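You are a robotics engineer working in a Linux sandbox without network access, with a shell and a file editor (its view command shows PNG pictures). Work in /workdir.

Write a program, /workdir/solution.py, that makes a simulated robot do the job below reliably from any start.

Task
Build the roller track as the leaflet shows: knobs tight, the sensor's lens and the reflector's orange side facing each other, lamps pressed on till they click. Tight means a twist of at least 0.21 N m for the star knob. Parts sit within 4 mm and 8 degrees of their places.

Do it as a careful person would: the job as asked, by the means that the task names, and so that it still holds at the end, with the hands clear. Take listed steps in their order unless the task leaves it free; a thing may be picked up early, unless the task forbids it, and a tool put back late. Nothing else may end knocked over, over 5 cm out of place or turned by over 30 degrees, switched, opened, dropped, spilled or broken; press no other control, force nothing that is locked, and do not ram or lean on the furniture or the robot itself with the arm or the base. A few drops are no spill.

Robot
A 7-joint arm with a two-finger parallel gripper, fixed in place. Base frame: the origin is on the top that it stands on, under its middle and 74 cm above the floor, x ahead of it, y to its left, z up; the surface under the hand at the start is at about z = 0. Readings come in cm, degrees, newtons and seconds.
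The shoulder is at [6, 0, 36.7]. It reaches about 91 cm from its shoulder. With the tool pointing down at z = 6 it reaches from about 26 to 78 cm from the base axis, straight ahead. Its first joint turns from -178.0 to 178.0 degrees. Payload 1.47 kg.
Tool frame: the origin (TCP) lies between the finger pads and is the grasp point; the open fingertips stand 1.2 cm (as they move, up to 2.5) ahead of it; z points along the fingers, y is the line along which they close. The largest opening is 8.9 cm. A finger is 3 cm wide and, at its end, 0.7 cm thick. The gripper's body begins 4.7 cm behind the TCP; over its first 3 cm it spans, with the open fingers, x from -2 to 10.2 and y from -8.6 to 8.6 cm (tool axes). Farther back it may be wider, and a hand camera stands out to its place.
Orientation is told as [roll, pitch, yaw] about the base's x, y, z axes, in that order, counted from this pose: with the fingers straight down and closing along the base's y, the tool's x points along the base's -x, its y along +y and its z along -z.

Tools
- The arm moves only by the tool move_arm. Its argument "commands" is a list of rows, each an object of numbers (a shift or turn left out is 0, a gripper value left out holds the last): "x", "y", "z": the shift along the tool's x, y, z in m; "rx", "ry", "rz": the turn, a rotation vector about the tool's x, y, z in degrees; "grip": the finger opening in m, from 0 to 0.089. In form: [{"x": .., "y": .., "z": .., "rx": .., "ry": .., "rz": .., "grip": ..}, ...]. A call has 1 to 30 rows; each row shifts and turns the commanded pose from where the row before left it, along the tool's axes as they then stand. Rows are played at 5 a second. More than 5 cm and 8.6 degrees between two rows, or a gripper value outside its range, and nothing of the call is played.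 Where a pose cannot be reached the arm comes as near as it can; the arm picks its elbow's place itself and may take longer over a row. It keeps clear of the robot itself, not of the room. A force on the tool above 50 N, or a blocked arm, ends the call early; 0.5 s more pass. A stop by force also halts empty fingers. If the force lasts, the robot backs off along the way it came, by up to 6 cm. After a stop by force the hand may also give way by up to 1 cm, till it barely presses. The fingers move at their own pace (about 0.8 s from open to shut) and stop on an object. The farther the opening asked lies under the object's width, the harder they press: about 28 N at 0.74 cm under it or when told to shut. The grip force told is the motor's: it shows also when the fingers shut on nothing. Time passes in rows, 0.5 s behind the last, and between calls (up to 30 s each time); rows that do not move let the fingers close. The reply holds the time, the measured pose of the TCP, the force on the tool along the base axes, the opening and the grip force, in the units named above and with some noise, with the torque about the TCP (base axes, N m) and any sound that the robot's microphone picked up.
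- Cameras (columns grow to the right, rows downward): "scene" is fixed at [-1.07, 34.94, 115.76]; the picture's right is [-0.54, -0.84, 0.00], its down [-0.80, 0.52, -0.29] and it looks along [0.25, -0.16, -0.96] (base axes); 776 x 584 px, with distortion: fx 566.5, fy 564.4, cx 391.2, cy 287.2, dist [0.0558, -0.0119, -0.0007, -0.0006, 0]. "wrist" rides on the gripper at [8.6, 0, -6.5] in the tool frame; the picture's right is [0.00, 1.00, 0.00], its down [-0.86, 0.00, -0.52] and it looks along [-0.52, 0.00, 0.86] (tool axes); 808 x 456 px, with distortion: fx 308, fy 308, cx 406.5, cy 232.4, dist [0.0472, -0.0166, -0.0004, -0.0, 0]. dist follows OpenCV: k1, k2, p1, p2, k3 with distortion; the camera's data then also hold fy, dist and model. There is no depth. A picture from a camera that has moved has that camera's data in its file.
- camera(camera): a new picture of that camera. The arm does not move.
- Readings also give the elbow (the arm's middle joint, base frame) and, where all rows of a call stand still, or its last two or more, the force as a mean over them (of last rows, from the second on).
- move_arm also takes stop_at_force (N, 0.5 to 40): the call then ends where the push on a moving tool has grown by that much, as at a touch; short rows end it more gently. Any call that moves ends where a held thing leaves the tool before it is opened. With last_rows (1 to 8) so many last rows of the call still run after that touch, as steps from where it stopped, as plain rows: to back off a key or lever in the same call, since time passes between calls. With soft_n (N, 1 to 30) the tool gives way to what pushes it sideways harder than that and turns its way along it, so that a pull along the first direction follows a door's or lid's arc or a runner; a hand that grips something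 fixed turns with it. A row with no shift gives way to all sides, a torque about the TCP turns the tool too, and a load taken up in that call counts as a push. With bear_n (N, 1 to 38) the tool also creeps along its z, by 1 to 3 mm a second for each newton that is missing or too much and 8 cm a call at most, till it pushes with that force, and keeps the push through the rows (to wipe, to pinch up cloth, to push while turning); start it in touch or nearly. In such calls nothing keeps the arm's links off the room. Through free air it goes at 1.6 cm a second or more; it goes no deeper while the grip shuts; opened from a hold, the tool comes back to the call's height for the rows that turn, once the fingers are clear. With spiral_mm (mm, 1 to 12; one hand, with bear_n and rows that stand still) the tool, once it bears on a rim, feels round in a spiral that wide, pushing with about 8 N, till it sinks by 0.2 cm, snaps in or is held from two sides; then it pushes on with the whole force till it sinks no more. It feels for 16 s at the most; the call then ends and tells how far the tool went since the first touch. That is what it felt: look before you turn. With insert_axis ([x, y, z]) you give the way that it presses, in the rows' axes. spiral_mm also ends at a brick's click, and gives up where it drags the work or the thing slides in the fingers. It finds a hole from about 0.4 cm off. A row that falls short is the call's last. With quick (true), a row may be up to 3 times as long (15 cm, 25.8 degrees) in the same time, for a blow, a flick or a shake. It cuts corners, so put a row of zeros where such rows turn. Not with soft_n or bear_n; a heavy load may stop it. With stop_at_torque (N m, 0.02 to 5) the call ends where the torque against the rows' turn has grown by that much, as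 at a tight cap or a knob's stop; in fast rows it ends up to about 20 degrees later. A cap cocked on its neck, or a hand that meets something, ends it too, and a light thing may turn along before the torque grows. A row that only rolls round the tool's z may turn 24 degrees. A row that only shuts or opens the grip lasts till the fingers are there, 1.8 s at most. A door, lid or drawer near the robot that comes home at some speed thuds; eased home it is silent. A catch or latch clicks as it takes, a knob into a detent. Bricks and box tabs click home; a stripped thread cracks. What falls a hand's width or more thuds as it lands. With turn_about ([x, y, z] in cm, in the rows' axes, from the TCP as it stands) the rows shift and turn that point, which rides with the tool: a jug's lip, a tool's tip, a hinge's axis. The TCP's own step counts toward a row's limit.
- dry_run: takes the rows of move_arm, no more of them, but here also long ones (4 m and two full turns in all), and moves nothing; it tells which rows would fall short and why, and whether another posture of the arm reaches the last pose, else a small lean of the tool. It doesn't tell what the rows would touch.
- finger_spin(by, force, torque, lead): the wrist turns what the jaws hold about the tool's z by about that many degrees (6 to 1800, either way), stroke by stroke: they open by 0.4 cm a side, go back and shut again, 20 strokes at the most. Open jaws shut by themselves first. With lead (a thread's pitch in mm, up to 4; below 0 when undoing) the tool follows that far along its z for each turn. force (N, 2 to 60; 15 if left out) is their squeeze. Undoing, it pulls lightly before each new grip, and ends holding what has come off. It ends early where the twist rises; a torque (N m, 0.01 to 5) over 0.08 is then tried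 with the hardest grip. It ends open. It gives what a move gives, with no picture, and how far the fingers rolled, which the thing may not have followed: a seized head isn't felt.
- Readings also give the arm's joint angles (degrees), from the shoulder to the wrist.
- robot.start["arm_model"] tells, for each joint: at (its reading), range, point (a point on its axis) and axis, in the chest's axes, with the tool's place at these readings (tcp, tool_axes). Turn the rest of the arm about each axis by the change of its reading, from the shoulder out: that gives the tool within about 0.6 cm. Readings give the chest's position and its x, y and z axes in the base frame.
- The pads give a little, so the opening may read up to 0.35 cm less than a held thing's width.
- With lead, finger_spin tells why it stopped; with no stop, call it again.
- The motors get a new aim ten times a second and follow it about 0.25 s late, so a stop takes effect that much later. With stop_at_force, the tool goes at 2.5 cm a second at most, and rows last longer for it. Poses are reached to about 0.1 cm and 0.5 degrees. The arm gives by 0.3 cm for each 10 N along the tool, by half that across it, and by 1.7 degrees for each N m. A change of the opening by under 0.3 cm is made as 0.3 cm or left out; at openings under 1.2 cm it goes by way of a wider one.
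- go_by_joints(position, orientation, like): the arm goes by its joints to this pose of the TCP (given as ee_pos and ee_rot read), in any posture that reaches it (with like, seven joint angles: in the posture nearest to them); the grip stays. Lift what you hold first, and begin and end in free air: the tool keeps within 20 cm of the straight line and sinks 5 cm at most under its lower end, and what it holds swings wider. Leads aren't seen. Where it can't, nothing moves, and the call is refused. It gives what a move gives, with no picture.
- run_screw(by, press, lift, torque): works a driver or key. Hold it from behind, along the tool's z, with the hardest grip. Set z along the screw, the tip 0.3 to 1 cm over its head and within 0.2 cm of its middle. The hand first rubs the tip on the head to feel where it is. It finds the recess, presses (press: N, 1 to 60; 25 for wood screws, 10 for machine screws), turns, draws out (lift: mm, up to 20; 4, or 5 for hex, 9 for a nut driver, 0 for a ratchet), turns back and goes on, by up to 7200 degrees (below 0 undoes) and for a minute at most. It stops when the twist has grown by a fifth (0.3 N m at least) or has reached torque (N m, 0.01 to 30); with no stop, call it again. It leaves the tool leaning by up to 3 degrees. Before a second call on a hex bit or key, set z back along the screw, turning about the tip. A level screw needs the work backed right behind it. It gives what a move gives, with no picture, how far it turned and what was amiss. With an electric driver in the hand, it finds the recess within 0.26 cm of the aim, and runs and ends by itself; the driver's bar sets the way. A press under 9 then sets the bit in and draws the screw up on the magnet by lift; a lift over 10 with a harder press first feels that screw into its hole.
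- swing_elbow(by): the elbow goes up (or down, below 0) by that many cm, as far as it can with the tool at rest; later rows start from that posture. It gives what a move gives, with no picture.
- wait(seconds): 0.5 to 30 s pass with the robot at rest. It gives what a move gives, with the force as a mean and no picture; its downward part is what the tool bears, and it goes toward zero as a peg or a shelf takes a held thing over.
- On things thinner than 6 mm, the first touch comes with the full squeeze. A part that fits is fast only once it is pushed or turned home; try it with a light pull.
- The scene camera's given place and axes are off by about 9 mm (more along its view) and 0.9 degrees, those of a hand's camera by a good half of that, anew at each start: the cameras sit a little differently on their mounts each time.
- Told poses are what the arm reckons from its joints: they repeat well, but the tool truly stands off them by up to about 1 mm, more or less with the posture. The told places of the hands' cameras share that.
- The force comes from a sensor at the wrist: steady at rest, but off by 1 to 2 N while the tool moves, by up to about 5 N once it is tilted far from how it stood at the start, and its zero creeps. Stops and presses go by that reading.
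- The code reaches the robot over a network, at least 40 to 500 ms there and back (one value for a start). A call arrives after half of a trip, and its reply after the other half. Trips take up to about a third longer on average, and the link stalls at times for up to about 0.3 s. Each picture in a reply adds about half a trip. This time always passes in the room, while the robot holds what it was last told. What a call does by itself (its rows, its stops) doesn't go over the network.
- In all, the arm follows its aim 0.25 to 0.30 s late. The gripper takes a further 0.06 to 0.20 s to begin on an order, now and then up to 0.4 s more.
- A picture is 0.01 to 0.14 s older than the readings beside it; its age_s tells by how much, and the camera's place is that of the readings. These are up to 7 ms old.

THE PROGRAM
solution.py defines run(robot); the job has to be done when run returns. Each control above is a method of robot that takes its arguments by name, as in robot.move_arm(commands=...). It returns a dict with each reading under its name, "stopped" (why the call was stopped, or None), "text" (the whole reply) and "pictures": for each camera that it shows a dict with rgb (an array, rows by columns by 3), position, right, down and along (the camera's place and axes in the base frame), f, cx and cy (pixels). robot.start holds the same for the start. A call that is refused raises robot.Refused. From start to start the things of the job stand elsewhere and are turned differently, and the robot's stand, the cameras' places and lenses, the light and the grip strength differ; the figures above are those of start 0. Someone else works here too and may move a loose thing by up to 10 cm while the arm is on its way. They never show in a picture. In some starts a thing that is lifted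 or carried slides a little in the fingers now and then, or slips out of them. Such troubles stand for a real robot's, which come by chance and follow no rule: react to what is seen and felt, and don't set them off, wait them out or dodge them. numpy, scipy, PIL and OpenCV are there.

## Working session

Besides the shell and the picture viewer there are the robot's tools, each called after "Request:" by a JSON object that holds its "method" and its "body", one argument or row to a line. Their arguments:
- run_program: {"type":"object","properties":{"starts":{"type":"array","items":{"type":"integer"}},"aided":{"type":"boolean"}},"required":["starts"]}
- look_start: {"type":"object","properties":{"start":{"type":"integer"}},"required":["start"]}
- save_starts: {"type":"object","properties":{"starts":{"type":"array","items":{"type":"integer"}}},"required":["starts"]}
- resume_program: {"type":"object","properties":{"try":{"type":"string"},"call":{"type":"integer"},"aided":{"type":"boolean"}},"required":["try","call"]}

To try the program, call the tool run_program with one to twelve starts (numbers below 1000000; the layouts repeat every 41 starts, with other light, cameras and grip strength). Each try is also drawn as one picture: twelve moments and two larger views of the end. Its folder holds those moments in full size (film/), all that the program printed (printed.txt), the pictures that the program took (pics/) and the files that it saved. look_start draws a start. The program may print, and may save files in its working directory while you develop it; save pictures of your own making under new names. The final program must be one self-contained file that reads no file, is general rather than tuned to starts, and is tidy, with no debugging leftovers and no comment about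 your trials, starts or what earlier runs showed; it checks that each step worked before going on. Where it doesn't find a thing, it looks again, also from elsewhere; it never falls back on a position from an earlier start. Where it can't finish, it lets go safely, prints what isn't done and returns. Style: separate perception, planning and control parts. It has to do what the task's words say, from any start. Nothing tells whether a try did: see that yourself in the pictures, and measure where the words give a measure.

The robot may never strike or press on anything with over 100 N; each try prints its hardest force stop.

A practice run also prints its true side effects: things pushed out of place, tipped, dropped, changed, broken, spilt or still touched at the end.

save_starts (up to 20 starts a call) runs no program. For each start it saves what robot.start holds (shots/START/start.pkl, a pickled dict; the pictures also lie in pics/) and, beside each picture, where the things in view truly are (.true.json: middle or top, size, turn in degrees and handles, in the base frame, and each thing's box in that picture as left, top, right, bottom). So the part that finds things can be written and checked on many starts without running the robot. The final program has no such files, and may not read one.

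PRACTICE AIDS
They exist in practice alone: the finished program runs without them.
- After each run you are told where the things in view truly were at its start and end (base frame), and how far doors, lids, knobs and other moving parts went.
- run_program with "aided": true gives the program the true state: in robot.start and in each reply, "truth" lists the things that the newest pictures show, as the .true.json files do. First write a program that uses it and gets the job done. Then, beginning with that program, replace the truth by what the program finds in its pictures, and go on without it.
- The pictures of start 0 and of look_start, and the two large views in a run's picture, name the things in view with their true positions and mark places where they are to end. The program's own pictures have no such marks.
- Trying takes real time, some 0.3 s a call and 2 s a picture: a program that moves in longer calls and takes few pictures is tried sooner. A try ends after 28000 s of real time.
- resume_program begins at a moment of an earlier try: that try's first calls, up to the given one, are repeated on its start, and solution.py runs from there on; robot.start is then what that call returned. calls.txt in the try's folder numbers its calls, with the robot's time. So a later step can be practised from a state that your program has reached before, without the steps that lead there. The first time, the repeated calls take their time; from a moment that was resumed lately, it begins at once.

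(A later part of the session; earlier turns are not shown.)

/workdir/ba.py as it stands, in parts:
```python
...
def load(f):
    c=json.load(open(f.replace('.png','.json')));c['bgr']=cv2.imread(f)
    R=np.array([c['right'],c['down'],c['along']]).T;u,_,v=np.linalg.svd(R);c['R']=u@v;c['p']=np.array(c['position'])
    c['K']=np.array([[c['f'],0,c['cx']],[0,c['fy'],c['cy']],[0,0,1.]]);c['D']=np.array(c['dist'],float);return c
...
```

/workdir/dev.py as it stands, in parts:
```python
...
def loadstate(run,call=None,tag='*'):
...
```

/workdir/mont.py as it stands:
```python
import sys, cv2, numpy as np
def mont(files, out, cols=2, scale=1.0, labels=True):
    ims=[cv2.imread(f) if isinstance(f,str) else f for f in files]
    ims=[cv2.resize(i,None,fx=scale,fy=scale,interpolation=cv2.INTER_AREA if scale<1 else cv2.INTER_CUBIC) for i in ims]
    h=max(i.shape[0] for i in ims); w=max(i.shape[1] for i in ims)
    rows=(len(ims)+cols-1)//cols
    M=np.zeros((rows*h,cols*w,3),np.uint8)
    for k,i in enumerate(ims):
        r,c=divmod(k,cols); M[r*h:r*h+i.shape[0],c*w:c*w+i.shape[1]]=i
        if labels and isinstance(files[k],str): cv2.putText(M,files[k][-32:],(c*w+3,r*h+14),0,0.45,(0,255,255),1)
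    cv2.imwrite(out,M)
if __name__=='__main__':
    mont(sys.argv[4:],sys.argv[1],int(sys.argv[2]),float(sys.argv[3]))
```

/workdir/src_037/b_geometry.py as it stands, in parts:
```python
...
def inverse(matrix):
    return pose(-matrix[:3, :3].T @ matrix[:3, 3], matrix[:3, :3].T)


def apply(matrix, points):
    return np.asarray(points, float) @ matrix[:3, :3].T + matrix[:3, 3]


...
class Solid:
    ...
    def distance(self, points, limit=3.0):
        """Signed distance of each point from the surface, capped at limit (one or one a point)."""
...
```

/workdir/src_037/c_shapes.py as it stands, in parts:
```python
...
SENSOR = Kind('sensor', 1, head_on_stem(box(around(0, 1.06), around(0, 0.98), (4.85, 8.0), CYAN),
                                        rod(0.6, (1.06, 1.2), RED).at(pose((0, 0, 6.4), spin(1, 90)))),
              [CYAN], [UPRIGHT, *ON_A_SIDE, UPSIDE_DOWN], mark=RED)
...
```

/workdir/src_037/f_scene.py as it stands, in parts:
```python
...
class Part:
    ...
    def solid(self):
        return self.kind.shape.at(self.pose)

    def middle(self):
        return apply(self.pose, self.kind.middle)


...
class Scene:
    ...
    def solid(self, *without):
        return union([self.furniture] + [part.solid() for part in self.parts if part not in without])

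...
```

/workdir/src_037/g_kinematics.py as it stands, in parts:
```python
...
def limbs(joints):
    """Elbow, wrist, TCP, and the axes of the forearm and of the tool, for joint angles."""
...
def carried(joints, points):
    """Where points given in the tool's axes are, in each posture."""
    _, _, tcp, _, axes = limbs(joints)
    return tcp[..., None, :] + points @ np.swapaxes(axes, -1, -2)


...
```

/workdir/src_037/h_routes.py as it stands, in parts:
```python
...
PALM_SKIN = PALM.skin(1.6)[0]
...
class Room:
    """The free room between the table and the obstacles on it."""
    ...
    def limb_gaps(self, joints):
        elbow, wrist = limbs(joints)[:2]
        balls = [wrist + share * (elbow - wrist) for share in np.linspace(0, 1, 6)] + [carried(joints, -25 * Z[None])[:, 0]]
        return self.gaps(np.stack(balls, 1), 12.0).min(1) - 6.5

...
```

```bash
cd /workdir && awk '$2=="#459"{f=1} f' runs/037_start86/log.txt | head -30 | cut -c1-260; grep -n "^ *46[0-9]" runs/037_start86/calls.txt | cut -c1-400; cat hooks.py; cat dev.py | head -80
```

```text
  1087 #459    grasped w 2.97
  1096 #463    held score 0.37 shift [ 0.07 -0.    0.07] turn [ 0.   -0.47  0.  ] err [-0.    0.03 -0.16]
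  1098 #465    held score 0.35 shift [-0.03  0.    0.01] turn [ 0.   -0.16  0.  ] err [-0.02  0.07 -0.19]
  1101 #467    held score 0.36 shift [-0.02 -0.    0.04] turn [0.   0.37 0.  ] err [ 0.06  0.   -0.22]
  1102 #468        move_arm {'stop_at_force': 10} [  1.06 -28.64   4.14] w 2.97 F [-0.7, 0.5, -0.7] None ['heard: thud, thud'] [] 
  1104 #469        move_arm {'stop_at_force': 7} [  1.05 -28.7    3.13] w 2.97 F [-0.4, 0.6, 0.6] stopped in row 9: the force on the tool changed by as much as was asked; the commanded pos ['heard: thud, thud'] [] 
  1104 #469    lowered, above -0.2
  1110 #472    frame [-0.05  0.01 -0.03] [0.   0.01 0.  ]
  1110 #472    refit as_left star knob score 0.58 moved [0.09 0.13] err [-0.01  0.02 -0.06]
  1110 #472  ADVANCE star knob 2
  1110 #472   MOVE star knob at [  3.  -27.1   1.9] -> star knob 2 lean 0,0 cost 0.3,0.0,0.0 op 4.8,4.8 ways 2
  1117 #477    refit approach star knob score 0.69 moved [0.08 0.05] err [-0.04 -0.06 -0.06]
  1123 #479    grasped w 3.01
  1129 #483    held score 0.63 shift [-0.04 -0.    0.03] turn [-0.02 -0.37 -0.  ] err [-0.01  0.01 -0.04]
  1129 #483    frame [-0.03 -0.01  0.01] [ 0.02 -0.   -0.01]
  1132 #485    held score 0.58 shift [ 0.02  0.   -0.03] turn [-0.04 -0.19 -0.  ] err [-0.   -0.05 -0.06]
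  1132 #485    frame [-0.04 -0.01  0.01] [0.02 0.   0.  ]
  1135 #487    held score 0.52 shift [0.03 0.   0.02] turn [-0.02 -0.74 -0.  ] err [-0.03 -0.05 -0.07]
  1135 #487    frame [-0.07 -0.05  0.  ] [ 0.03  0.01 -0.02]
  1139 #489        move_arm {'stop_at_force': 7} [ 10.   -11.78  12.3 ] w 2.97 F [0.5, -0.3, 0.9] stopped in row 8: the force on the tool changed by as much as was asked; the commanded pos [] [] 
  1139 #489    lowered, above 0.77
  1203 #490        finger_spin {'by': 1080, 'force': 20, 'torque': 0.3, 'lead': 1.25} [  9.9  -11.78  11.95] w 4.44 F [-0.3, -0.8, 0.2] None [] [] 
  1265 #491        finger_spin {'by': 1080, 'force': 20, 'torque': 0.3, 'lead': 1.25} [  9.88 -11.74  11.72] w 4.44 F [-0.1, -0.8, 0.0] None [] [] 
  1289 #492        finger_spin {'by': 1080, 'force': 20, 'torque': 0.3, 'lead': 1.25} [  9.99 -11.76  11.76] w 4.44 F [-0.3, -1.0, 0.4] the twist at the wrist rose to the torque asked for [] [] 
  1295 #495    frame [-0.04  0.04  0.02] [ 0.01  0.   -0.01]
  1295 #495    refit as_left star knob score 0.46 moved [0.09 0.02] err [-0.12  0.04  0.04]
  1295 #495  ADVANCE star knob 3
  1295 #495   MOVE star knob at [-21.4 -38.6   1.5] -> [-33. -48.   0.] lean 50,40 cost 0.5,6.7,4.2 op 4.8,4.8 ways 2
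  1299 #498    refit approach star knob score 0.7 moved [0.04 1.66] err [-0.11  0.02 -0.02]
  1299 #498    refit strays sensor score 0.0 moved [0.01 0.  ] 
460:460 1091.6 s move_arm
461:461 1094.0 s go_by_joints
462:462 1095.9 s go_by_joints
463:463 1096.0 s camera
464:464 1098.0 s move_arm
465:465 1098.0 s camera
466:466 1100.8 s move_arm
467:467 1100.9 s camera
468:468 1101.8 s move_arm
469:469 1104.5 s move_arm
"""dev logging: exec'd after the sources. Writes log.txt and state/*.pkl in the cwd."""
import os,pickle,time as _time,traceback as _tb
class _L: f=None;t=0;calls=0;pics=0;w=None;truth=None
def log(*a):
    if _L.f is None: _L.f=open('log.txt','w');os.makedirs('state',exist_ok=True)
    print(f'{_L.t:6.0f} #{_L.calls:<4}',*[np.round(x,2) if isinstance(x,(float,np.floating,np.ndarray)) else x for x in a],file=_L.f,flush=True)
def loc(p):
    return apply(inverse(_L.w.scene.frame),p) if _L.w and _L.w.scene else p
class Proxy:
    def __init__(s,r): s.r=r;s.start=r.start;s.Refused=r.Refused
    def __getattr__(s,n):
        def f(**k):
            try: rep=getattr(s.r,n)(**k)
            except s.r.Refused as e: log('   REFUSED',n,str(e)[:60],_L.w and _L.w.arm.joints.round(),np.round(k.get('like',0)),np.round(k.get('position',0)));raise
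            _L.calls+=1;_L.t=rep.get('t',_L.t)
            if n=='camera': _L.truth=rep.get('truth')
            if 'ee_pos' in rep:
                tx=rep['text'];h=re.findall(r'heard[^|\n]*',tx)
                if rep['stopped'] or h or n=='finger_spin' or 'bear_n' in k:
                    log('     ',n,{a:b for a,b in k.items() if a not in('commands','like','position','orientation','insert_axis')},loc(np.array(rep['ee_pos'])),'w',rep['width'],'F',rep['wrist_force'],str(rep['stopped'])[:90],h,re.findall(r'fingers rolled[^|]*\| strokes[^|]*',tx), tx[-200:].replace('\n',' ') if 'bear_n' in k else '')
            return rep
        return f
def _wrap(cls,name,before=None,after=None):
    o=getattr(cls,name)
    def f(self,*a,**k):
        if before: before(self,*a,**k)
        t=_time.process_time();r=o(self,*a,**k)
        if after: after(self,r,_time.process_time()-t,*a,**k)
        return r
    setattr(cls,name,f)
def dumpstate(tag,view=None):
    w=_L.w;sc=w.scene
    d=dict(tag=tag,call=_L.calls,mount=w.arm.camera.mount,grey=w.arm.camera.grey,seat=w.arm.seat,joints=w.arm.joints,opening=w.arm.opening,truth=_L.truth,fixed=[STEPS.index(s) for s in w.fixed])
    if view: d['view']=dict(told=view.told,tool=view.tool,opening=view.opening,focal=view.focal,middle=view.middle,bend=view.bend)
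    if sc: d.update(frame=sc.frame,furniture=sc.furniture.fields(),backdrop=sc.backdrop.fields(),rack=sc.rack,parts=[(p.kind.name,p.pose,p.score,p.step and STEPS.index(p.step)) for p in sc.parts],
        held=sc.parts.index(w.held) if w.held in sc.parts else None,grip=w.grip and tuple(w.grip),failures=w.planner.failures)
    pickle.dump(d,open(f'state/{_L.calls:04d}_{tag}.pkl','wb'))
def _lean(T): return int(round(angle_between(T[:3,2],-Z)))
def _mv(m): return 'None' if not m else f'SHOVE top={m.on_top} {m.part.kind.name} at {np.round(loc(m.part.middle()),1)} by {np.round(m.place[:3,3]-m.part.pose[:3,3],1)} lean {_lean(m.pick.tool)} cost {m.pick.cost:.1f}' if isinstance(m,Shove) else f"{m.part.kind.name} at {np.round(loc(m.part.middle()),1)} -> {m.step.name if m.step else np.round(loc(m.drop.place[:3,3]),0)} lean {_lean(m.pick.tool) if m.pick else '-'},{_lean(m.drop.tool)} cost {m.grip.cost:.1f},{m.pick.cost if m.pick else 0:.1f},{m.drop.cost:.1f} op {m.pick.opening if m.pick else 0:.1f},{m.drop.opening:.1f} ways {len(m.pick.loaded) if m.pick else 0}"
def _terr(kind,P):
    c=[np.array(t['centre']) for t in (_L.truth or []) if kind.name.split()[-1] in t['name']] if isinstance(_L.truth,list) else []
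    d=min((apply(P,kind.middle)-x for x in c),key=np.linalg.norm,default=None)
    return '' if d is None or np.linalg.norm(d)>3 else f'err {np.round(d,2)}'
_wrap(Worker,'__init__',after=lambda s,r,t,*a:setattr(_L,'w',s))
_wrap(Arm,'look',after=lambda s,r,t:dumpstate('look',r))
_wrap(Job,'advance',before=lambda s,st:(log('ADVANCE',st.name),dumpstate('advance')))
_wrap(Job,'recover',before=lambda s,e:(log('SETBACK',str(e),_tb.format_exc() if 'worked out' in str(e) else '',[(p.kind.name,np.round(loc(p.middle()),1)) for p in e.doubtful]),dumpstate('setback')))
_wrap(Job,'survey',before=lambda s:log('SURVEY'))
_wrap(Worker,'look_again',before=lambda s,parts,spot,*a,**k:log(' look_again',[p.kind.name for p in parts],loc(spot)))
_wrap(Worker,'approach',before=lambda s,m:log(' MOVE',_mv(m)))
_wrap(Worker,'grasp',after=lambda s,r,t,m:log('  grasped w',s.arm.opening))
_wrap(Worker,'set_down',before=lambda s:log(' set_down'))
_wrap(Worker,'lower',after=lambda s,r,t,tool:log('  lowered, above',r))
_wrap(Planner,'next_move',after=lambda s,r,t,st:(t>5 or not r) and log(' planned',bool(r),'cpu',t))
_wrap(Scene,'search',before=lambda s,*a,**k:setattr(s,'_old',list(s.parts)),after=lambda s,r,t,v,*a,**k:log('  search',len(v),'views cpu',t,[(p.kind.name,np.round(loc(p.middle()),1).tolist(),round(float(p.pose[2,2]),2),round(float(p.score),2))+(() if p.front_known else ('front?',)) for p in s.parts if p not in s._old],'MISSING' if any(map(s.missing,KINDS)) else '',[k.name for k in KINDS if s.missing(k)]))
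_wrap(Scene,'displaced',after=lambda s,r,t,v:r and log('  DISPLACED',[p.step.name for p in r]))
def _rf(s,r,t,p,v):
    if sys._getframe(2).f_code.co_name in('approach','as_left','grasp') or r[1]<.3: log('  refit',sys._getframe(2).f_code.co_name,p.kind.name,'score',r[1],'moved',np.array(apart(p.pose@pose(p.kind.middle),r[0]@pose(p.kind.middle))),_terr(p.kind,r[0]))
_wrap(Scene,'refitted',after=_rf)
def _hp(s,r,t,p,g,v):
    d=difference(pose(),inverse(r[0])@g.tool);pt=apply(inverse(r[0]),g.point)-apply(inverse(g.tool),g.point)
    log('  held score',r[1],'shift',pt,'turn',np.degrees(d[3:]),_terr(p.kind,v.tool@inverse(r[0])))
_wrap(Scene,'held_pose',after=_hp)
_wrap(Scene,'frame_in',after=lambda s,r,t,v,sp,*a:log('  frame',apply(r@inverse(s.frame),sp)-sp,np.degrees(difference(s.frame,r)[3:])))
_run=run
def run(robot):
    np.set_printoptions(precision=2,suppress=True,linewidth=250)
    log('start')
    try: _run(Proxy(robot))
    except Exception: log(_tb.format_exc());raise
    log('END frame',_L.w.scene.frame[:3,3],heading(_L.w.scene.frame[:3,0]))
"""dev helpers: from dev import * gives all of src"""
import glob as _g, pickle, json, sys, os, time
for _f in sorted(_g.glob('/workdir/src/*.py')):
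    exec(compile(open(_f).read(),_f,'exec'),globals())
from mont import mont
np.set_printoptions(precision=2,suppress=True,linewidth=170)
def loadpic(f):
    c=json.load(open(f.replace('.png','.json')));c['rgb']=cv2.imread(f)[:,:,::-1];return c
def draw(view,solids,im=None,s=1,gain=1.6,blockers=None,col=(0,255,0),sp=2.0):
    if im is None:
        im=cv2.convertScaleAbs(np.ascontiguousarray(view.rgb[:,:,::-1]),alpha=gain); im=cv2.resize(im,None,fx=s,fy=s,interpolation=cv2.INTER_CUBIC)
    for so in solids:
        c=Contour(so,view,blockers,sp)
        for u in c.pixels:
            x,y=int(round((u[0]+.5)*s-.5)),int(round((u[1]+.5)*s-.5))
            im[max(y,0):y+1+(s>1),max(x,0):x+1+(s>1)]=col
    return im
def cropat(view,im,P,s,r):
    u=view.project(np.array(P,float))*s;M=np.array([[1,0,r-round(u[0])],[0,1,r-round(u[1])]],float)
    return cv2.warpAffine(im,M,(2*r,2*r))
def loadsurvey(f):
    s=pickle.load(open(f,'rb'));cam=Camera();views=[]
    for v in s['views']:
        p=dict(v['pic']);p['rgb']=cv2.imdecode(np.frombuffer(p['rgb'],np.uint8),1)
        w=View(p,cam,opening=v['opening']);w.tool=w.told@inverse(s['seat']);w.tag=v['tag'];views.append(w)
    cam.balance([w.rgb for w in views]);return cam,views
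def ortho(views,F,z=0,xr=(-50,50),yr=(-75,75),res=.2):
    xs=np.arange(xr[1],xr[0],-res);ys=np.arange(yr[1],yr[0],-res)
    P=apply(F,np.stack(np.meshgrid(xs,ys,[z],indexing='ij'),-1)[:,:,0]);acc=np.zeros(P.shape);best=np.full(P.shape[:2],1e9)
    for v in views:
        u=v.project(P);d=np.linalg.norm(P-v.eye,axis=-1);ok=v.shows(u)&((u[...,1]<290)|(abs(u[...,0]-404)<110));d[~ok]=1e9
        m=d<best;acc[m]=sample(v.image(),u)[m];best=np.minimum(best,d)
    return np.ascontiguousarray(np.clip(acc[:,:,::-1]*140,0,255).astype(np.uint8))
NS=(1,3,4,5,6,8,9,12,19,22,26,28)
def survey(n):
    d=pickle.load(open(f'/workdir/data/s{n}.pkl','rb'));cam=Camera();cam.mount,cam.grey,cam.calibrated=d['mount'],d['grey'],True;views=[]
    for w in d['views']:
        v=View(dict(rgb=cv2.imdecode(np.frombuffer(w['rgb'],np.uint8),1),right=X,down=Y,along=Z,position=X,f=w['focal'][0],fy=w['focal'][1],cx=w['middle'][0],cy=w['middle'][1],dist=w['bend']),cam,w['tool'],w['opening'])
        v.told,v.slack=w['told'],w['slack'];v.update();views.append(v)
    return d['frame'],views
def truths(n):
    out={}
    for f in _g.glob(f'/workdir/shots/{n}/pics/*.true.json'):
        for t in json.load(open(f))['things']: out[(t['name'],tuple(t['centre']))]=t
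    return list(out.values())
KN={k.name:k for k in KINDS}
def loadstate(run,call=None,tag='*'):
    fs=sorted(_g.glob(f'/workdir/runs/{run}/state/*_{tag}.pkl'));f=[x for x in fs if call is None or int(os.path.basename(x)[:4])<=call][-1]
    d=pickle.load(open(f,'rb'));sc=None
    if 'frame' in d:
        sc=Scene(d['frame']);sc.furniture=Solid(*d['furniture']);sc.backdrop=Solid(*d['backdrop']);sc.rack=d['rack']
        for a,P,s,st in d['parts']:
            p=Part(KN[a],P,s);p.step=None if st is None else STEPS[st];p.front_known=True;sc.parts.append(p)
        d['held']=None if d['held'] is None else sc.parts[d['held']];d['grip']=d['grip'] and Grip(*d['grip'])
    return d,sc
def loadviews(run,c0,c1):
    """views taken at calls c0..c1"""
    fs=sorted(_g.glob(f'/workdir/runs/{run}/state/*_look.pkl'));out=[];cam=Camera();cam.calibrated=True
    last=pickle.load(open(fs[-1],'rb'));cam.mount=last['mount'];cam.grey=last['grey']
    for i,f in enumerate(fs):
        if c0<=int(os.path.basename(f)[:4])<=c1:
            d=pickle.load(open(f,'rb'));v=View(loadpic(sorted(_g.glob(f'/workdir/runs/{run}/pics/*_wrist.png'),key=lambda n:int(os.path.basename(n).split('_')[0]))[i+2]),cam,d['view']['tool'],d['view']['opening']);v.told=d['view']['told'];v.update();v.call=d['call'];v.truth=d['truth'];out.append(v)
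    return out
def savescene(sc,n):
    pickle.dump(dict(frame=sc.frame,furniture=sc.furniture.fields(),backdrop=sc.backdrop.fields(),rack=sc.rack,held=None,grip=None,parts=[(p.kind.name,p.pose,p.score,p.step and STEPS.index(p.step)) for p in sc.parts]),open(f'/workdir/v/scene{n}.pkl','wb'))
def loadscene(n):
    d=pickle.load(open(f'/workdir/v/scene{n}.pkl','rb'));sc=Scene(d['frame']);sc.furniture=Solid(*d['furniture']);sc.backdrop=Solid(*d['backdrop']);sc.rack=d['rack']
    for a,P,s,st in d['parts']:
        p=Part(KN[a],P,s);p.step=None if st is None else STEPS[st];p.front_known=True;sc.parts.append(p)
    return sc
PAL={AMBER:(20,120,240),BLUE:(200,80,20),CYAN:(220,170,40),YELLOW:(20,190,230),ORANGE:(20,120,240),RED:(30,30,210),GREEN:(50,160,40),WOOD:(100,160,210),PAPER:(230,240,245),BLACK:(50,50,50),WHITE:(250,250,250),METAL:(170,170,170),PLAIN:(120,120,120)}
def render(solid,eye,at,size=(500,400),f=700):
    eye,at=np.array(eye,float),np.array(at,float);z=unit(at-eye);x=unit(np.cross(z,Z+1e-3*X));y=np.cross(z,x)
    u,v=np.meshgrid(np.arange(size[0])-size[0]/2,np.arange(size[1])-size[1]/2);rays=unit(u[...,None]*x+v[...,None]*y+f*z).reshape(-1,3)
    im=np.zeros((len(rays),3))
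    for i in range(0,len(rays),20000):
        d,p,n=solid.cast(eye,rays[i:i+20000]);c=np.array([PAL[k] for k in solid.paint])[p]*(.65+.35*(n@unit(np.array([.3,.5,.8]))))[:,None];c[p<0]=(200,205,200);im[i:i+20000]=c
    return im.reshape(size[1],size[0],3).astype(np.uint8)
```

```bash
cd /workdir && cat src/g_kinematics.py src/k_arm.py; sed -n 1,209p src/c_shapes.py
```

```text
# ======================================================================================
# Planning: the arm's postures
# ======================================================================================

SHOULDER = np.array([6.0, 0.0, 36.7])
UPPER_ARM, FOREARM, HAND = np.array([[5.25, 0, 29.3], [-7.75, 0, 34.25], [-7.6, 0, 24.68]])
JOINT_RANGE = np.array([[-175, 175], [-116, 118], [-175, 175], [-3, 175], [-175, 175], [-95, 178], [-175, 175]])
FLANGE = np.diag([-1.0, -1.0, 1.0])
DOWN = np.diag([-1.0, 1.0, -1.0])
HAND_BALLS = np.array([[0, 0, 0, 3], [0, -3.5, -7, 3.5], [0, 3.5, -7, 3.5], [0, 0, -13, 5], [0, 0, -19, 4],
                       [0, 0, -25, 4], [9, 0, -8.3, 2.6]])


def limbs(joints):
    """Elbow, wrist, TCP, and the axes of the forearm and of the tool, for joint angles."""
    q = np.moveaxis(joints, -1, 0)
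    upper = spin(2, q[0]) @ spin(1, q[1]) @ spin(2, q[2])
    fore = upper @ spin(1, q[3])
    hand = fore @ spin(2, q[4]) @ spin(1, q[5])
    elbow = SHOULDER + upper @ UPPER_ARM
    wrist = elbow + fore @ FOREARM
    return elbow, wrist, wrist + hand @ HAND, fore, hand @ spin(2, q[6]) @ FLANGE


def tool_at(joints):
    _, _, tcp, _, axes = limbs(joints)
    return pose(tcp, axes)


def postures(tool):
    """All joint angles that reach a pose, in steps of the last joint."""
    last = np.arange(-174.0, 175.0, 2.0)
    hand = tool[:3, :3] @ FLANGE @ spin(2, -last)
    span = tool[:3, 3] - hand @ HAND - SHOULDER
    line = unit(span)
    upper_length, fore_length = length(UPPER_ARM), length(FOREARM)
    cosine = ((span ** 2).sum(1) - upper_length ** 2 - fore_length ** 2) / (2 * upper_length * fore_length)
    bend = np.degrees(np.arccos(np.clip(cosine, -1, 1)) + np.arctan2(*UPPER_ARM[::2]) - np.arctan2(*FOREARM[::2]))
    flat = UPPER_ARM + spin(1, bend) @ FOREARM
    lean = np.degrees(np.arctan2(flat[:, 0], flat[:, 2]))
    along = (line * hand[:, :, 1]).sum(1)
    across = hand[:, :, 1] - along[:, None] * line
    share = -along / (np.tan(np.radians(bend - lean)) * length(across) + 1e-9)
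    valid = (np.abs(cosine) < 0.985) & (np.abs(share) <= 1)
    last, hand, line, bend, lean, across, share = (a[valid] for a in (last, hand, line, bend, lean, unit(across), share))
    found = []
    for side in (1, -1):
        out = share[:, None] * across + side * np.sqrt(1 - share ** 2)[:, None] * np.cross(line, across)
        upper = np.stack([out, np.cross(line, out), line], 2) @ spin(1, -lean)
        wrist = np.swapaxes(upper @ spin(1, bend), 1, 2) @ hand
        for flip in (1, -1):
            angles = np.degrees([np.arctan2(flip * upper[:, 1, 2], flip * upper[:, 0, 2]),
                                 flip * np.arccos(np.clip(upper[:, 2, 2], -1, 1)),
                                 np.arctan2(flip * upper[:, 2, 1], -flip * upper[:, 2, 0]),
                                 np.arctan2(-wrist[:, 0, 1], wrist[:, 1, 1]),
                                 np.arctan2(-wrist[:, 2, 0], wrist[:, 2, 2])])
            found.append(np.c_[angles[:3].T, bend, angles[3:].T, last])
    found = np.concatenate(found)
    return found[joint_room(found).min(1) > 3]


def to_segment(points, a, b):
    along = np.clip(((points - a) * (b - a)).sum(-1) / ((b - a) ** 2).sum(-1), 0, 1)
    return length(points - a - along[..., None] * (b - a))


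def carried(joints, points):
    """Where points given in the tool's axes are, in each posture."""
    _, _, tcp, _, axes = limbs(joints)
    return tcp[..., None, :] + points @ np.swapaxes(axes, -1, -2)


def trunk_gap(joints, points=HAND_BALLS[:, :3], radii=HAND_BALLS[:, 3]):
    """How far balls that ride on the tool stay from the arm's column, shoulder and upper arm."""
    ends = (SHOULDER * (1, 1, 0), SHOULDER + 7.5 * spin(2, joints[..., 0])[..., None, :, 1], limbs(joints)[0][..., None, :])
    centres = carried(joints, points)
    return np.min([(to_segment(centres, SHOULDER, end) - radii).min(-1) for end in ends], 0) - 5.4


def joint_room(joints):
    return np.minimum(joints - JOINT_RANGE[:, 0], JOINT_RANGE[:, 1] - joints)


def possible(joints):
    elbow, wrist = limbs(joints)[:2]
    from_mast = to_segment(np.array(MAST), elbow[..., :2], wrist[..., :2])
    return (joint_room(joints).min(-1) > 2.5) & (trunk_gap(joints) > 1.8) & (from_mast > 14.5)


def offsets(a, b):
    """The small steps from TCPs and axes a to those of b; a radian counts as 20 cm."""
    turn = b[1] @ np.swapaxes(a[1], -1, -2)
    return np.concatenate([b[0] - a[0], 10 * (turn[..., (2, 0, 1), (1, 2, 0)] - turn[..., (1, 2, 0), (2, 0, 1)])], -1)


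def slopes_at(joints):
    """How the tool moves for a degree of each joint."""
    here, beside = (limbs(joints[..., None, :] + step)[2::2] for step in (0.0, 0.1 * np.eye(7)))
    return np.swapaxes(offsets(here, beside), -1, -2) * 10


def nimbleness(joints):
    """How freely postures let the tool move in every way: about 0.3 as a rule, 0 where the arm is singular."""
    return np.degrees(np.linalg.svd(slopes_at(joints), compute_uv=False)[..., -1]) / 20


def strain(joints):
    """How awkward postures are: elbow aside or behind, limbs twisted, joints near their limits, hand near the trunk."""
    elbow, wrist = limbs(joints)[:2]
    line = unit(wrist - SHOULDER)
    aside = unit(np.cross(Z, line))
    swing = np.degrees(np.arctan2(((elbow - SHOULDER) * aside).sum(-1),
                                  ((elbow - SHOULDER) * np.cross(line, aside)).sum(-1)))
    return ((swing / 25) ** 2 + (np.clip(25 - joint_room(joints), 0, None) ** 2).sum(-1) / 200
            + (joints[..., 2] / 90) ** 2 + (joints[..., 4] / 110) ** 2 + np.clip(-elbow[..., 0] / 8, 0, None) ** 2
            + np.clip(2.5 - trunk_gap(joints) / 2.5, 0, None) ** 2 + np.clip(np.abs(joints[..., 2]) / 6 - 18, 0, None) ** 2)


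def posture(tool, near=None):
    """The easiest posture for a pose (close to near, if given) and its strain; None if there is none."""
    options = postures(tool)
    options = options[possible(options)]
    if not len(options):
        return None, np.inf
    effort = strain(options)
    best = np.argmin(effort + (0 if near is None else ((options - near) ** 2).sum(1) / 60 ** 2))
    return options[best], effort[best]


def easy_postures(tool, near=None):
    """A few unlike postures for a pose with their strains, the easiest first; a wrist twisted unlike near's counts."""
    options = postures(tool)
    options = options[possible(options)]
    efforts, found = strain(options) + (0 if near is None else ((options[:, 4] - near[4]) / 43) ** 2), []
    while len(options) and len(found) < 3:
        found.append((options[efforts.argmin()], efforts.min()))
        unlike = np.abs(options - found[-1][0]).max(1) > 35
        options, efforts = options[unlike], efforts[unlike]
    return found


def slide(joints, path):
    """The postures that the arm passes when rows lead it along poses; None if it would fall short."""
    passed = [joints]
    for before, after in zip([tool_at(joints)] + path, path):
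        for tool in between(before, after, 1.5, 5.0):
            for _ in range(4):
                slopes, miss = slopes_at(joints), offsets(limbs(joints)[2::2], (tool[:3, 3], tool[:3, :3]))
                joints = joints + slopes.T @ np.linalg.solve(slopes @ slopes.T + 1e-4 * np.eye(6), miss)
                if length(miss) < 0.2:
                    break
            else:
                return None
            passed.append(joints)
    passed = np.array(passed)
    return passed if possible(passed[1:]).all() else None


def pointing(yaw, tilt=0.0, roll=0.0):
    """Tool axes with the camera on the side of yaw; tilt swings the fingers toward that side."""
    return spin(2, yaw + 180) @ spin(1, tilt) @ spin(0, roll) @ DOWN


# ======================================================================================
# Control: the arm, its fingers and its camera
# ======================================================================================

class Setback(Exception):
    """Something did not go as planned; the job looks again at a spot or the parts in doubt, and goes on from there."""

    def __init__(self, what, doubtful=(), spot=None):
        super().__init__(what)
        self.doubtful, self.spot = list(doubtful), doubtful[0].middle() if doubtful else spot


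class Arm:
    def __init__(self, robot):
        self.robot = robot
        self.camera = Camera()
        self.clicks = 0
        self.take(robot.start)
        self.seat = inverse(self.tool) @ View(self.picture(), self.camera).told

    def take(self, reply, aim=None):
        """Keeps a reply's readings. Rows count from the commanded pose, which aim keeps track of; a pop undoes a click."""
        self.reply = reply
        self.tool = pose(reply['ee_pos'], Rotation.from_euler('xyz', reply['ee_rot'], degrees=True).as_matrix() @ DOWN)
        self.joints = np.array(reply['joint angles'], float)
        self.force = np.array(reply['wrist_force'], float)
        self.opening = reply['width']
        self.stopped = reply['stopped']
        sounds = ' '.join(re.findall(r'heard:.*', reply['text']))
        self.clicks += len(re.findall('snap|click', sounds)) - sounds.count('pop')
        far, turn = (np.inf, np.inf) if aim is None or self.stopped else apart(aim, self.tool)
        self.aim = nudged(aim, 0.4 * difference(aim, self.tool)) if far < 0.3 and turn < 1.2 else self.tool

    def rows(self, poses):
        rows = []
        for before, after in zip([self.aim] + poses, poses):
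            step = inverse(before) @ after
            values = np.r_[step[:3, 3] / 100, Rotation.from_matrix(step[:3, :3]).as_rotvec(degrees=True)]
            rows.append(dict(zip(('x', 'y', 'z', 'rx', 'ry', 'rz'), values.tolist())))
        return rows

    def follow(self, path, pace=4.5, **options):
        """Moves straight from pose to pose, pace cm a row at most; tells whether it arrived."""
        poses = []
        for before, after in zip([self.aim] + path, path):
            poses += between(before, after, pace, 8.0)
        for first in range(0, len(poses), 30):
            batch = poses[first:first + 30]
            far, turn = apart(self.aim, batch[0])
            if far > 4.95 or turn > 8.5:
                return False
            self.take(self.robot.move_arm(commands=self.rows(batch), **options), batch[-1])
            if self.stopped:
                return False
        far, turn = apart(self.tool, path[-1])
        return far < 0.5 and turn < 2.5

    def jump(self, tool, joints):
        """Goes by the joints to a pose; tells whether it arrived."""
        angles = Rotation.from_matrix(tool[:3, :3] @ DOWN).as_euler('xyz', degrees=True)
        try:
            self.take(self.robot.go_by_joints(position=tool[:3, 3].tolist(), orientation=angles.tolist(),
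                                              like=joints.tolist()), tool)
        except self.robot.Refused:
            return False
        return not self.stopped and apart(self.tool, tool)[0] < 1.0

    def grip(self, opening):
        self.take(self.robot.move_arm(commands=[{'grip': float(np.clip(opening, 0, WIDE)) / 100}]), self.aim)

    def picture(self):
        return self.robot.camera(camera='wrist')['pictures']['wrist']

    def look(self):
        view = View(self.picture(), self.camera, opening=self.opening)
        view.tool = view.told @ inverse(self.seat)
        return view

    def feel(self, spiral):
        """Bears down lightly and feels round for the way in."""
        down = (-self.aim[2, :3]).tolist()
        self.take(self.robot.move_arm(commands=[{}, {}], bear_n=10, spiral_mm=spiral, insert_axis=down))

    def push(self, force):
        """Pushes along the fingers with a force, giving way to the sides."""
        self.take(self.robot.move_arm(commands=[{}] * 10, bear_n=force, soft_n=3))

    def screw(self, torque, lead):
        """Turns what the fingers hold till something stops it; tells whether that was the torque."""
        for _ in range(4):
            self.take(self.robot.finger_spin(by=1080, force=20, torque=torque, lead=lead))
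            if self.stopped:
                break
        return 'rose to the torque' in self.reply['text']


# ======================================================================================
# The shapes of the kit, its holders and the hand
# ======================================================================================

AMBER, BLUE, CYAN, YELLOW, ORANGE, RED, GREEN, WOOD, PAPER, BLACK, WHITE, METAL, PLAIN, BRIGHT, SHINY = range(-1, 14)

# The frame's x points to the lamp's side, its y from the end stop to the first roller.
FRAME_TOP = 6.2
ROLLER_SLOTS = 17.85 - 4.6 * np.arange(8)
STOP_SLOT = -18.52
STUDS = [(x, y) for x in (10.0, -10.0) for y in (15.2, -11.8)]
STUD_TOP = 7.3
SOCKET_X, SOCKET_Y = 12.55, -3.95
POST, POST_SEAT = (13.7, 6.0), 11.2
RAIL_PLATE = 0.3
RACK_SLOTS = 4.18 * np.arange(8) - 16.0
RACK_STOP, RACK_FLOOR, RACK_AXLE, RACK_TOP = 16.7, 0.8, 2.4, 3.0
BOARD_TOP = 1.2
PEGS = [(-12.0 + 7.5 * i, 3.0) for i in range(4)]
HOLDERS = [(-11.5, -3.0), (-4.5, -3.0)]
LAMP_HEIGHT = 3.5
KNOB_TORQUE, KNOB_LEAD = 0.3, 1.25
LAMP_PUSHES, DRAG_PUSH = (28, 36), 5
WIDE = 8.9


def socket_shape(x, y, zs, paint):
    walls = []
    for side in (-1, 1):
        walls.append(box((x + side * 0.58, x + side * 1.25), around(y, 1.25), zs, paint))
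        walls.append(box(around(x, 0.58), (y + side * 0.58, y + side * 1.25), zs, paint))
    return union(walls)


def frame_shape():
    pieces = []
    cuts = [-20.45, *around(STOP_SLOT, 0.28)]
    cuts += [edge for slot in ROLLER_SLOTS[::-1] for edge in around(slot, 0.6)] + [20.45]
    whole = around(0, 20.45)
    for side in (-1, 1):
        strip = (7.8 * side, 9.0 * side)
        pieces += [box(strip, cuts[i:i + 2], (5.0, FRAME_TOP), BLUE) for i in range(0, len(cuts), 2)]
        pieces += [box(strip, (cuts[2], 20.45), (3.7, 5.0), BLUE), box(strip, cuts[:2], (3.0, 5.0), BLUE),
                   box(strip, (cuts[2], -17.0), (3.0, 3.7), BLUE), box(strip, (-20.45, -17.0), (2.5, 3.0), BLUE),
                   box((9.0 * side, 11.3 * side), whole, (4.2, FRAME_TOP), BLUE),
                   box((9.0 * side, 9.8 * side), whole, (0.3, 4.2), BLUE),
                   box((9.0 * side, 12.0 * side), whole, (0.0, 0.3), BLUE),
                   socket_shape(SOCKET_X * side, SOCKET_Y, (3.7, FRAME_TOP), BLUE)]
    pieces += [box((-9.0, 9.0), around(y, 0.97), (0.0, 2.15), METAL) for y in (-15.0, 0.0, 15.0)]
    pieces += [rod(0.3, (FRAME_TOP, STUD_TOP), METAL, stud) for stud in STUDS]
    pieces += [box((11.3, 15.6), around(POST[1], 2.0), (5.2, FRAME_TOP), BLUE),
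               rod(0.75, (FRAME_TOP, 10.2), BLACK, POST), rod(1.86, (10.2, POST_SEAT), BLACK, POST),
               rod(0.9, (POST_SEAT, POST_SEAT + 0.65), BLACK, POST)]
    return union(pieces)


def rack_shape():
    cuts = [-18.0] + [edge for slot in RACK_SLOTS for edge in around(slot, 0.55)] + [RACK_STOP - 0.4]
    pieces = [box((-18.0, 18.1), (-9.45, 9.45), (0, RACK_FLOOR), WOOD)]
    for side in (-1, 1):
        wall = (7.65 * side, 9.45 * side)
        pieces += [box(cuts[i:i + 2], wall, (2.1, RACK_TOP), WOOD) for i in range(0, len(cuts), 2)]
        pieces += [box((cuts[0], cuts[-1]), wall, (RACK_FLOOR, 2.1), WOOD),
                   box((15.3, cuts[-1]), (4.9 * side, 7.65 * side), (RACK_FLOOR, RACK_TOP), WOOD),
                   box((17.1, 18.1), (4.9 * side, 9.45 * side), (RACK_FLOOR, RACK_TOP), WOOD)]
    return union(pieces)


def board_shape():
    pieces = [box((-15.0, 15.0), (-5.5, 5.5), (0, BOARD_TOP), WOOD)]
    pieces += [rod(0.27, (BOARD_TOP, 2.1), WOOD, peg) for peg in PEGS]
    pieces += [socket_shape(x, y, (BOARD_TOP, 2.8), WOOD) for x, y in HOLDERS]
    return union(pieces)


def roller_shape(paint):
    return union([rod(1.25, (-7.15, 7.15), paint), rod(0.3, (-8.8, 8.8), METAL),
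                  rod(1.22, (7.15, 7.3), BLACK), rod(1.22, (-7.3, -7.15), BLACK)])


def stop_shape():
    stripes = (-3.5, -2.45, -1.05, 1.05, 2.45, 3.5)
    return union([box((-0.2, 0.2), (-8.8, 8.8), stripes[i:i + 2], WHITE if i % 2 else RED) for i in range(5)])


def rail_shape():
    """The origin lies on the underside, midway between the holes; the wall is on the +x side."""
    holes = [rod(0.5, (-0.01, RAIL_PLATE + 0.01), PLAIN, (0, y)) for y in (-13.5, 13.5)]
    return union([box((-1.25, 1.95), (-18.7, 18.7), (0, RAIL_PLATE), YELLOW),
                  box((1.95, 2.25), (-18.7, 18.7), (0, 2.37), YELLOW), *holes])


def hand_tip(opening):
    """How far the fingertips stand ahead of the TCP."""
    return np.sqrt(5.5 ** 2 - (opening / 2 - 0.9) ** 2) - 3.0


def finger_shapes(opening, grow=0.0):
    """Each finger is a stair of blocks: half width, reach out from the pad's face, and distance behind the tip."""
    tip = hand_tip(opening)
    stair = ((1.55, 0, 0.65, 0, 4.0), (0.95, 0.65, 1.2, 0.8, 4.0), (1.4, 0.2, 1.65, 3.3, 7.0), (1.1, 1.65, 2.3, 4.3, 8.5),
             (1.1, 2.3, 3.0, 4.95, 8.5), (1.1, 3.0, 4.8, 5.6, 8.5))
    return union([box(around(0, half + grow), (side * (opening / 2 + near - grow), side * (opening / 2 + far + grow)),
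                      (tip - end, tip - start + grow), BLACK) for half, near, far, start, end in stair for side in (-1, 1)])


PALM = union([box((-2.0, 2.8), (-5.2, 5.2), (-7.7, -4.7), BLACK), box((-3.75, 3.75), (-5.2, 5.2), (-16.0, -7.7), WHITE),
              box((-5.8, -3.3), (-2.5, 2.5), (-12.0, -8.0), BLACK), box((7.2, 10.9), (-1.4, 1.4), (-10.0, -6.3), BLACK),
              box((3.75, 9.0), (-1.4, 1.4), (-16.0, -9.0), BLACK), box((-1.5, 1.5), (-6.5, -3.8), (-18.0, -15.0), BLACK),
              rod(4.0, (-25.0, -16.0), WHITE)])
FRAME, RACK, BOARD = frame_shape(), rack_shape(), board_shape()
MAST = (-11.0, 17.0)
PEDESTAL = union([box((-15.0, 13.9), (-13.1, 21.3), (6.7, 10.1), BLACK), rod(13.0, (0.0, 6.7), BLACK),
                  rod(4.0, (10.1, 120.0), BLACK, MAST)])
LEAFLET = (box((0.0, 0.3), (-21.0, 21.0), (0.0, 30.2), PAPER).at(pose((0, 0, 0.3), spin(1, 30)))
           + box((0.5, 17.0), (-21.0, 21.0), (0.0, 0.4), BLACK))
BENCH = np.array([42.0, 60.0])
WALL = box((41.5, 60.0), (-150.0, 150.0), (0.0, 200.0), PLAIN)


class Kind:
    """A kind of part: its shape, the ways it can rest, and the paints by which it is spotted.

    A round part turns into itself about its own z, a two-ended one looks the same upside down; alike
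    holds all such turns. A long part has a bar (half width, half length, heights of its middle) by which
    it is spotted, and lies along y in its rests. A mark is the paint that tells its front.
    """

    def __init__(self, name, count, shape, cues, rests, round_=False, two_ended=False, bar=None, mark=None):
        self.name, self.count, self.shape, self.cues = name, count, shape, cues
        self.round, self.bar, self.mark = round_, bar, mark
        low, high = shape.bounds
        self.middle, self.size = (low.min(0) + high.max(0)) / 2, high.max(0) - low.min(0)
        self.points, self.normals, self.paints = shape.skin(0.9 if bar else 0.55)
        core = np.r_[self.points, self.points - 0.6 * self.normals, self.points - 1.2 * self.normals]
        depths = -shape.distance(core)
        self.core, self.depths = core[depths > -0.02], depths[depths > -0.02]
        self.rests = [self.resting(rotation) for rotation in rests]
        spins = [turned(2, turn) for turn in range(0, 360, (4 if bar else 10) if round_ else 180 if two_ended else 360)]
        self.alike = np.array(spins + [turn @ turned(0, 180) for turn in spins if two_ended])

    def resting(self, rotation):
        """The pose with these axes whose middle lies over the origin and whose foot is on the ground."""
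        middle = rotation @ self.middle
        return pose((-middle[0], -middle[1], -self.foot(pose(rotation=rotation))), rotation)

    def foot(self, place):
        return self.shape.at(place).bounds[0][:, 2].min()


def head_on_stem(*head):
    return union([box(around(0, 0.48), around(0, 0.48), (0, 4.85), METAL), *head])


def lamp_shape(paint, top):
    return union([rod(1.86, (0, 0.8), BLACK), rod(1.84, (0.8, LAMP_HEIGHT), paint), top])


UPRIGHT, LYING, UPSIDE_DOWN = np.eye(3), spin(0, 90), spin(0, 180)
ON_A_SIDE = [LYING @ spin(2, turn) for turn in (0, 90, 180, 270)]

STEEL_ROLLER = Kind('steel roller', 6, roller_shape(METAL), [SHINY], [LYING], True, True, (1.25, 7.3, (1.25, 2.4, 4.5, 7.0)))
BRAKE_ROLLER = Kind('brake roller', 2, roller_shape(ORANGE), [ORANGE], [LYING], True, True, (1.25, 7.2, (1.25, 2.4, 4.5, 7.0)))
END_STOP = Kind('end stop', 1, stop_shape(), [RED], [UPRIGHT, spin(1, 90)], False, True, (0.6, 8.8, (0.4, 4.3, 7.0)))
RAIL = Kind('guide rail', 2, rail_shape(), [YELLOW], [UPRIGHT, spin(1, 90), spin(1, 212)], bar=(1.7, 18.7, (0.8, 4.0, 7.5)))
KNOB = Kind('star knob', 4, rod(0.81, (0, 2.58), BLACK) + rod(1.48, (2.58, 3.87), BLACK), [BLACK],
            [UPRIGHT, LYING, UPSIDE_DOWN], True)
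SENSOR = Kind('sensor', 1, head_on_stem(box(around(0, 1.06), around(0, 0.98), (4.85, 8.0), CYAN),
                                        rod(0.6, (1.06, 1.2), RED).at(pose((0, 0, 6.4), spin(1, 90)))),
              [CYAN], [UPRIGHT, *ON_A_SIDE, UPSIDE_DOWN], mark=RED)
REFLECTOR = Kind('reflector', 1, head_on_stem(box(around(0, 0.57), around(0, 1.58), (4.85, 8.0), WHITE),
                                              box((0.57, 0.61), around(0, 1.4), (5.02, 7.82), AMBER)),
                 [BRIGHT, ORANGE], [UPRIGHT, *ON_A_SIDE, UPSIDE_DOWN], mark=AMBER)
GREEN_LAMP = Kind('green lamp', 1, lamp_shape(GREEN, rod(0.9, (LAMP_HEIGHT, LAMP_HEIGHT + 0.6), BLACK)), [GREEN],
                  [UPRIGHT, LYING, UPSIDE_DOWN], True)
RED_LAMP = Kind('red lamp', 1, lamp_shape(RED, rod(1.86, (LAMP_HEIGHT, LAMP_HEIGHT + 0.15), BLACK)), [RED],
                [UPRIGHT, LYING, UPSIDE_DOWN], True)
KINDS = [RAIL, BRAKE_ROLLER, END_STOP, STEEL_ROLLER, GREEN_LAMP, SENSOR, RED_LAMP, REFLECTOR, KNOB]


class Step:
    """A step of the leaflet: where a part goes in the frame's axes, and how it is fixed there.

    The part first meets the frame entry cm above its place; the hand may lean by so many degrees.
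    """

    def __init__(self, name, kind, position, rotation, entry, lean, fixing='laid'):
        self.name, self.kind, self.place = name, kind, pose(position, rotation)
        self.entry, self.lean, self.fixing = entry, lean, fixing


def leaflet_steps():
    steps = [Step(f'roller {i + 1}', STEEL_ROLLER if i < 6 else BRAKE_ROLLER, (0, y, 5.3), spin(1, 90), 1.2, 42)
             for i, y in enumerate(ROLLER_SLOTS)]
    steps.append(Step('end stop', END_STOP, (0, STOP_SLOT, 6.5), spin(2, 90), 3.2, 42))
    steps += [Step(f'{side} guide rail', RAIL, (x, 1.7, FRAME_TOP), spin(2, turn), 1.1, 42)
              for side, x, turn in (('far', 10, 180), ('near', -10, 0))]
    steps += [Step(f'star knob {i + 1}', KNOB, (x, y, FRAME_TOP + RAIL_PLATE), UPRIGHT, 0.8, 1, 'screwed')
              for i, (x, y) in enumerate(STUDS)]
    return steps + [Step('reflector', REFLECTOR, (SOCKET_X, SOCKET_Y, 4.2), spin(2, 180), 2.0, 42),
                    Step('sensor', SENSOR, (-SOCKET_X, SOCKET_Y, 4.2), UPRIGHT, 2.0, 42),
                    Step('green lamp', GREEN_LAMP, (*POST, POST_SEAT), UPRIGHT, 0.65, 1, 'clicked'),
                    Step('red lamp', RED_LAMP, (*POST, POST_SEAT + LAMP_HEIGHT + 0.1), UPRIGHT, 0.6, 1, 'clicked')]


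STEPS = leaflet_steps()
TRACK = union([step.kind.shape.at(step.place) for step in STEPS])
```

```bash
cd /workdir && cat > v/t30.py <<'E'
from dev import *
run='037_start86'
for f in sorted(_g.glob(f'runs/{run}/state/*_look.pkl')) if False else sorted(__import__('glob').glob(f'/workdir/runs/{run}/state/*_look.pkl')):
    d=pickle.load(open(f,'rb'))
    if d['call']>505: break
    t=[x for x in (d['truth'] or []) if 'sensor' in x['name']]
    if t and d['call']>40: print(d['call'],t[0]['centre'])
for c in (457,463,465,467,472):
    d,sc=loadstate(run,c,'look');j=d['joints'];e,w,t,fore,ax=limbs(j)
    s=[p for p in sc.parts if p.kind is SENSOR][0]
    F=inverse(sc.frame)
    print(c,j,'elbow',apply(F,e),'wrist',apply(F,w),'tcp',apply(F,t),'sensor',apply(F,s.middle()))
    print('  gaps limb',Room(s.solid()).limb_gaps(j[None]),'palm',s.solid().distance(carried(j,PALM_SKIN),40).min(), 'wrist',s.solid().distance(w[None],40))
E
./py v/t30.py; ls runs/037_start86/film; sed -n 455,472p runs/037_start86/calls.txt
```

```text
43 [-17.3, -44.8, 4.0]
46 [-17.3, -44.8, 4.0]
48 [-17.3, -44.8, 4.0]
50 [-17.3, -44.8, 4.0]
55 [-17.3, -44.8, 4.0]
63 [-17.3, -44.8, 4.0]
65 [-17.3, -44.8, 4.0]
67 [-17.3, -44.8, 4.0]
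72 [-17.3, -44.8, 4.0]
76 [-17.3, -44.8, 4.0]
84 [-17.3, -44.8, 4.0]
86 [-17.3, -44.8, 4.0]
88 [-17.3, -44.8, 4.0]
92 [-17.3, -44.8, 4.0]
95 [-17.3, -44.8, 4.0]
103 [-17.3, -44.8, 4.0]
105 [-17.3, -44.8, 4.0]
107 [-17.3, -44.8, 4.0]
112 [-17.3, -44.8, 4.0]
118 [-17.3, -44.8, 4.0]
123 [-17.3, -44.8, 4.0]
125 [-17.3, -44.8, 4.0]
127 [-17.3, -44.8, 4.0]
132 [-17.3, -44.8, 4.0]
135 [-17.3, -44.8, 4.0]
141 [-17.3, -44.8, 4.0]
143 [-17.3, -44.8, 4.0]
145 [-17.3, -44.8, 4.0]
150 [-17.3, -44.8, 4.0]
153 [-17.3, -44.8, 4.0]
159 [-17.3, -44.8, 4.0]
161 [-17.3, -44.8, 4.0]
163 [-17.3, -44.8, 4.0]
168 [-17.3, -44.8, 4.0]
171 [-17.3, -44.8, 4.0]
177 [-17.3, -44.8, 4.0]
179 [-17.3, -44.8, 4.0]
181 [-17.3, -44.8, 4.0]
186 [-17.3, -44.8, 4.0]
190 [-17.3, -44.8, 4.0]
204 [-17.3, -44.8, 4.0]
207 [-17.3, -44.8, 4.0]
209 [-17.3, -44.8, 4.0]
211 [-17.3, -44.8, 4.0]
232 [-17.3, -44.8, 4.0]
241 [-17.3, -44.8, 4.0]
243 [-17.3, -44.8, 4.0]
245 [-17.3, -44.8, 4.0]
250 [-17.3, -44.8, 4.0]
254 [-17.3, -44.8, 4.0]
262 [-17.3, -44.8, 4.0]
264 [-17.3, -44.8, 4.0]
266 [-17.3, -44.8, 4.0]
271 [-17.3, -44.8, 4.0]
274 [-17.3, -44.8, 4.0]
280 [-17.3, -44.8, 4.0]
282 [-17.3, -44.8, 4.0]
284 [-17.3, -44.8, 4.0]
289 [-17.3, -44.8, 4.0]
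293 [-17.3, -44.8, 4.0]
301 [-17.3, -44.8, 4.0]
303 [-17.3, -44.8, 4.0]
305 [-17.3, -44.8, 4.0]
307 [-17.3, -44.8, 4.0]
310 [-17.3, -44.8, 4.0]
314 [-17.3, -44.8, 4.0]
322 [-17.3, -44.8, 4.0]
324 [-17.3, -44.8, 4.0]
326 [-17.3, -44.8, 4.0]
328 [-17.3, -44.8, 4.0]
331 [-17.3, -44.8, 4.0]
335 [-17.3, -44.8, 4.0]
342 [-17.3, -44.8, 4.0]
344 [-17.3, -44.8, 4.0]
346 [-17.3, -44.8, 4.0]
351 [-17.3, -44.8, 4.0]
355 [-17.3, -44.8, 4.0]
363 [-17.3, -44.8, 4.0]
365 [-17.3, -44.8, 4.0]
367 [-17.3, -44.8, 4.0]
372 [-17.3, -44.8, 4.0]
375 [-17.3, -44.8, 4.0]
377 [-17.3, -44.8, 4.0]
379 [-17.3, -44.8, 4.0]
381 [-17.3, -44.8, 4.0]
384 [-17.3, -44.8, 4.0]
391 [-17.3, -44.8, 4.0]
393 [-17.3, -44.8, 4.0]
395 [-17.3, -44.8, 4.0]
400 [-17.3, -44.8, 4.0]
407 [-17.3, -44.8, 4.0]
414 [-17.3, -44.8, 4.0]
416 [-17.3, -44.8, 4.0]
418 [-17.3, -44.8, 4.0]
423 [-17.3, -44.8, 4.0]
430 [-17.3, -44.8, 4.0]
438 [-17.3, -44.8, 4.0]
440 [-17.3, -44.8, 4.0]
442 [-17.3, -44.8, 4.0]
450 [-17.3, -44.8, 4.0]
457 [-17.3, -44.8, 4.0]
463 [-17.3, -44.8, 4.0]
465 [-17.3, -44.8, 4.0]
467 [-20.7, -48.1, 2.7]
472 [1.5, -32.0, -73.0]
477 [1.5, -32.0, -73.0]
483 [1.5, -32.0, -73.0]
485 [1.5, -32.0, -73.0]
487 [1.5, -32.0, -73.0]
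495 [1.5, -32.0, -73.0]
498 [1.5, -32.0, -73.0]
501 [1.5, -32.0, -73.0]
504 [1.5, -32.0, -73.0]
457 [ -75.5   53.   -15.5   88.1 -130.3  -62.3 -119.8] elbow [ -6.16 -19.37  50.29] wrist [ 12.3  -40.8   29.49] tcp [ 15.2  -22.5   11.51] sensor [-13.11 -52.81   4.  ]
  gaps limb [5.5] palm 26.522099111538747 wrist [34.35]
463 [-107.1   55.3  -13.9  112.5 -112.1  -75.2    8.6] elbow [-16.73 -29.18  49.19] wrist [-17.42 -45.65  18.19] tcp [  1.11 -28.65  12.32] sensor [-13.11 -52.81   4.  ]
  gaps limb [5.5] palm 13.628261050730105 wrist [12.36]
465 [-107.9   61.   -13.2  109.3 -110.9  -74.9    6.3] elbow [-16.51 -30.3   46.43] wrist [-17.7  -45.47  14.79] tcp [  1.03 -28.59   9.22] sensor [-13.11 -52.81   4.  ]
  gaps limb [3.47] palm 11.670644606082302 wrist [9.97]
467 [-108.8   69.6  -12.4  103.3 -108.9  -73.9    3.7] elbow [-16.34 -31.48  42.11] wrist [-17.98 -45.25   9.85] tcp [  1.02 -28.66   4.3 ] sensor [-13.11 -52.81   4.  ]
  gaps limb [1.34] palm 8.669270529338078 wrist [7.84]
472 [-112.9   68.4  -18.8   97.5 -115.   -82.3    6.6] elbow [-18.87 -32.31  42.87] wrist [-23.62 -50.61  13.27] tcp [ -4.93 -33.72   7.55] sensor [-13.11 -52.81   4.  ]
  gaps limb [4.46] palm 5.8130023643513695 wrist [10.96]
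00_0s.png
01_33s.png
02_124s.png
03_208s.png
04_289s.png
05_405s.png
06_639s.png
07_876s.png
08_1289s.png
09_1591s.png
10_1931s.png
11_2202s.png
455 1080.2 s go_by_joints
456 1081.5 s go_by_joints
457 1081.6 s camera
458 1086.2 s move_arm
459 1087.4 s move_arm
460 1091.6 s move_arm
461 1094.0 s go_by_joints
462 1095.9 s go_by_joints
463 1096.0 s camera
464 1098.0 s move_arm
465 1098.0 s camera
466 1100.8 s move_arm
467 1100.9 s camera
468 1101.8 s move_arm
469 1104.5 s move_arm
470 1105.5 s move_arm
471 1109.8 s move_arm
472 1109.8 s camera
```

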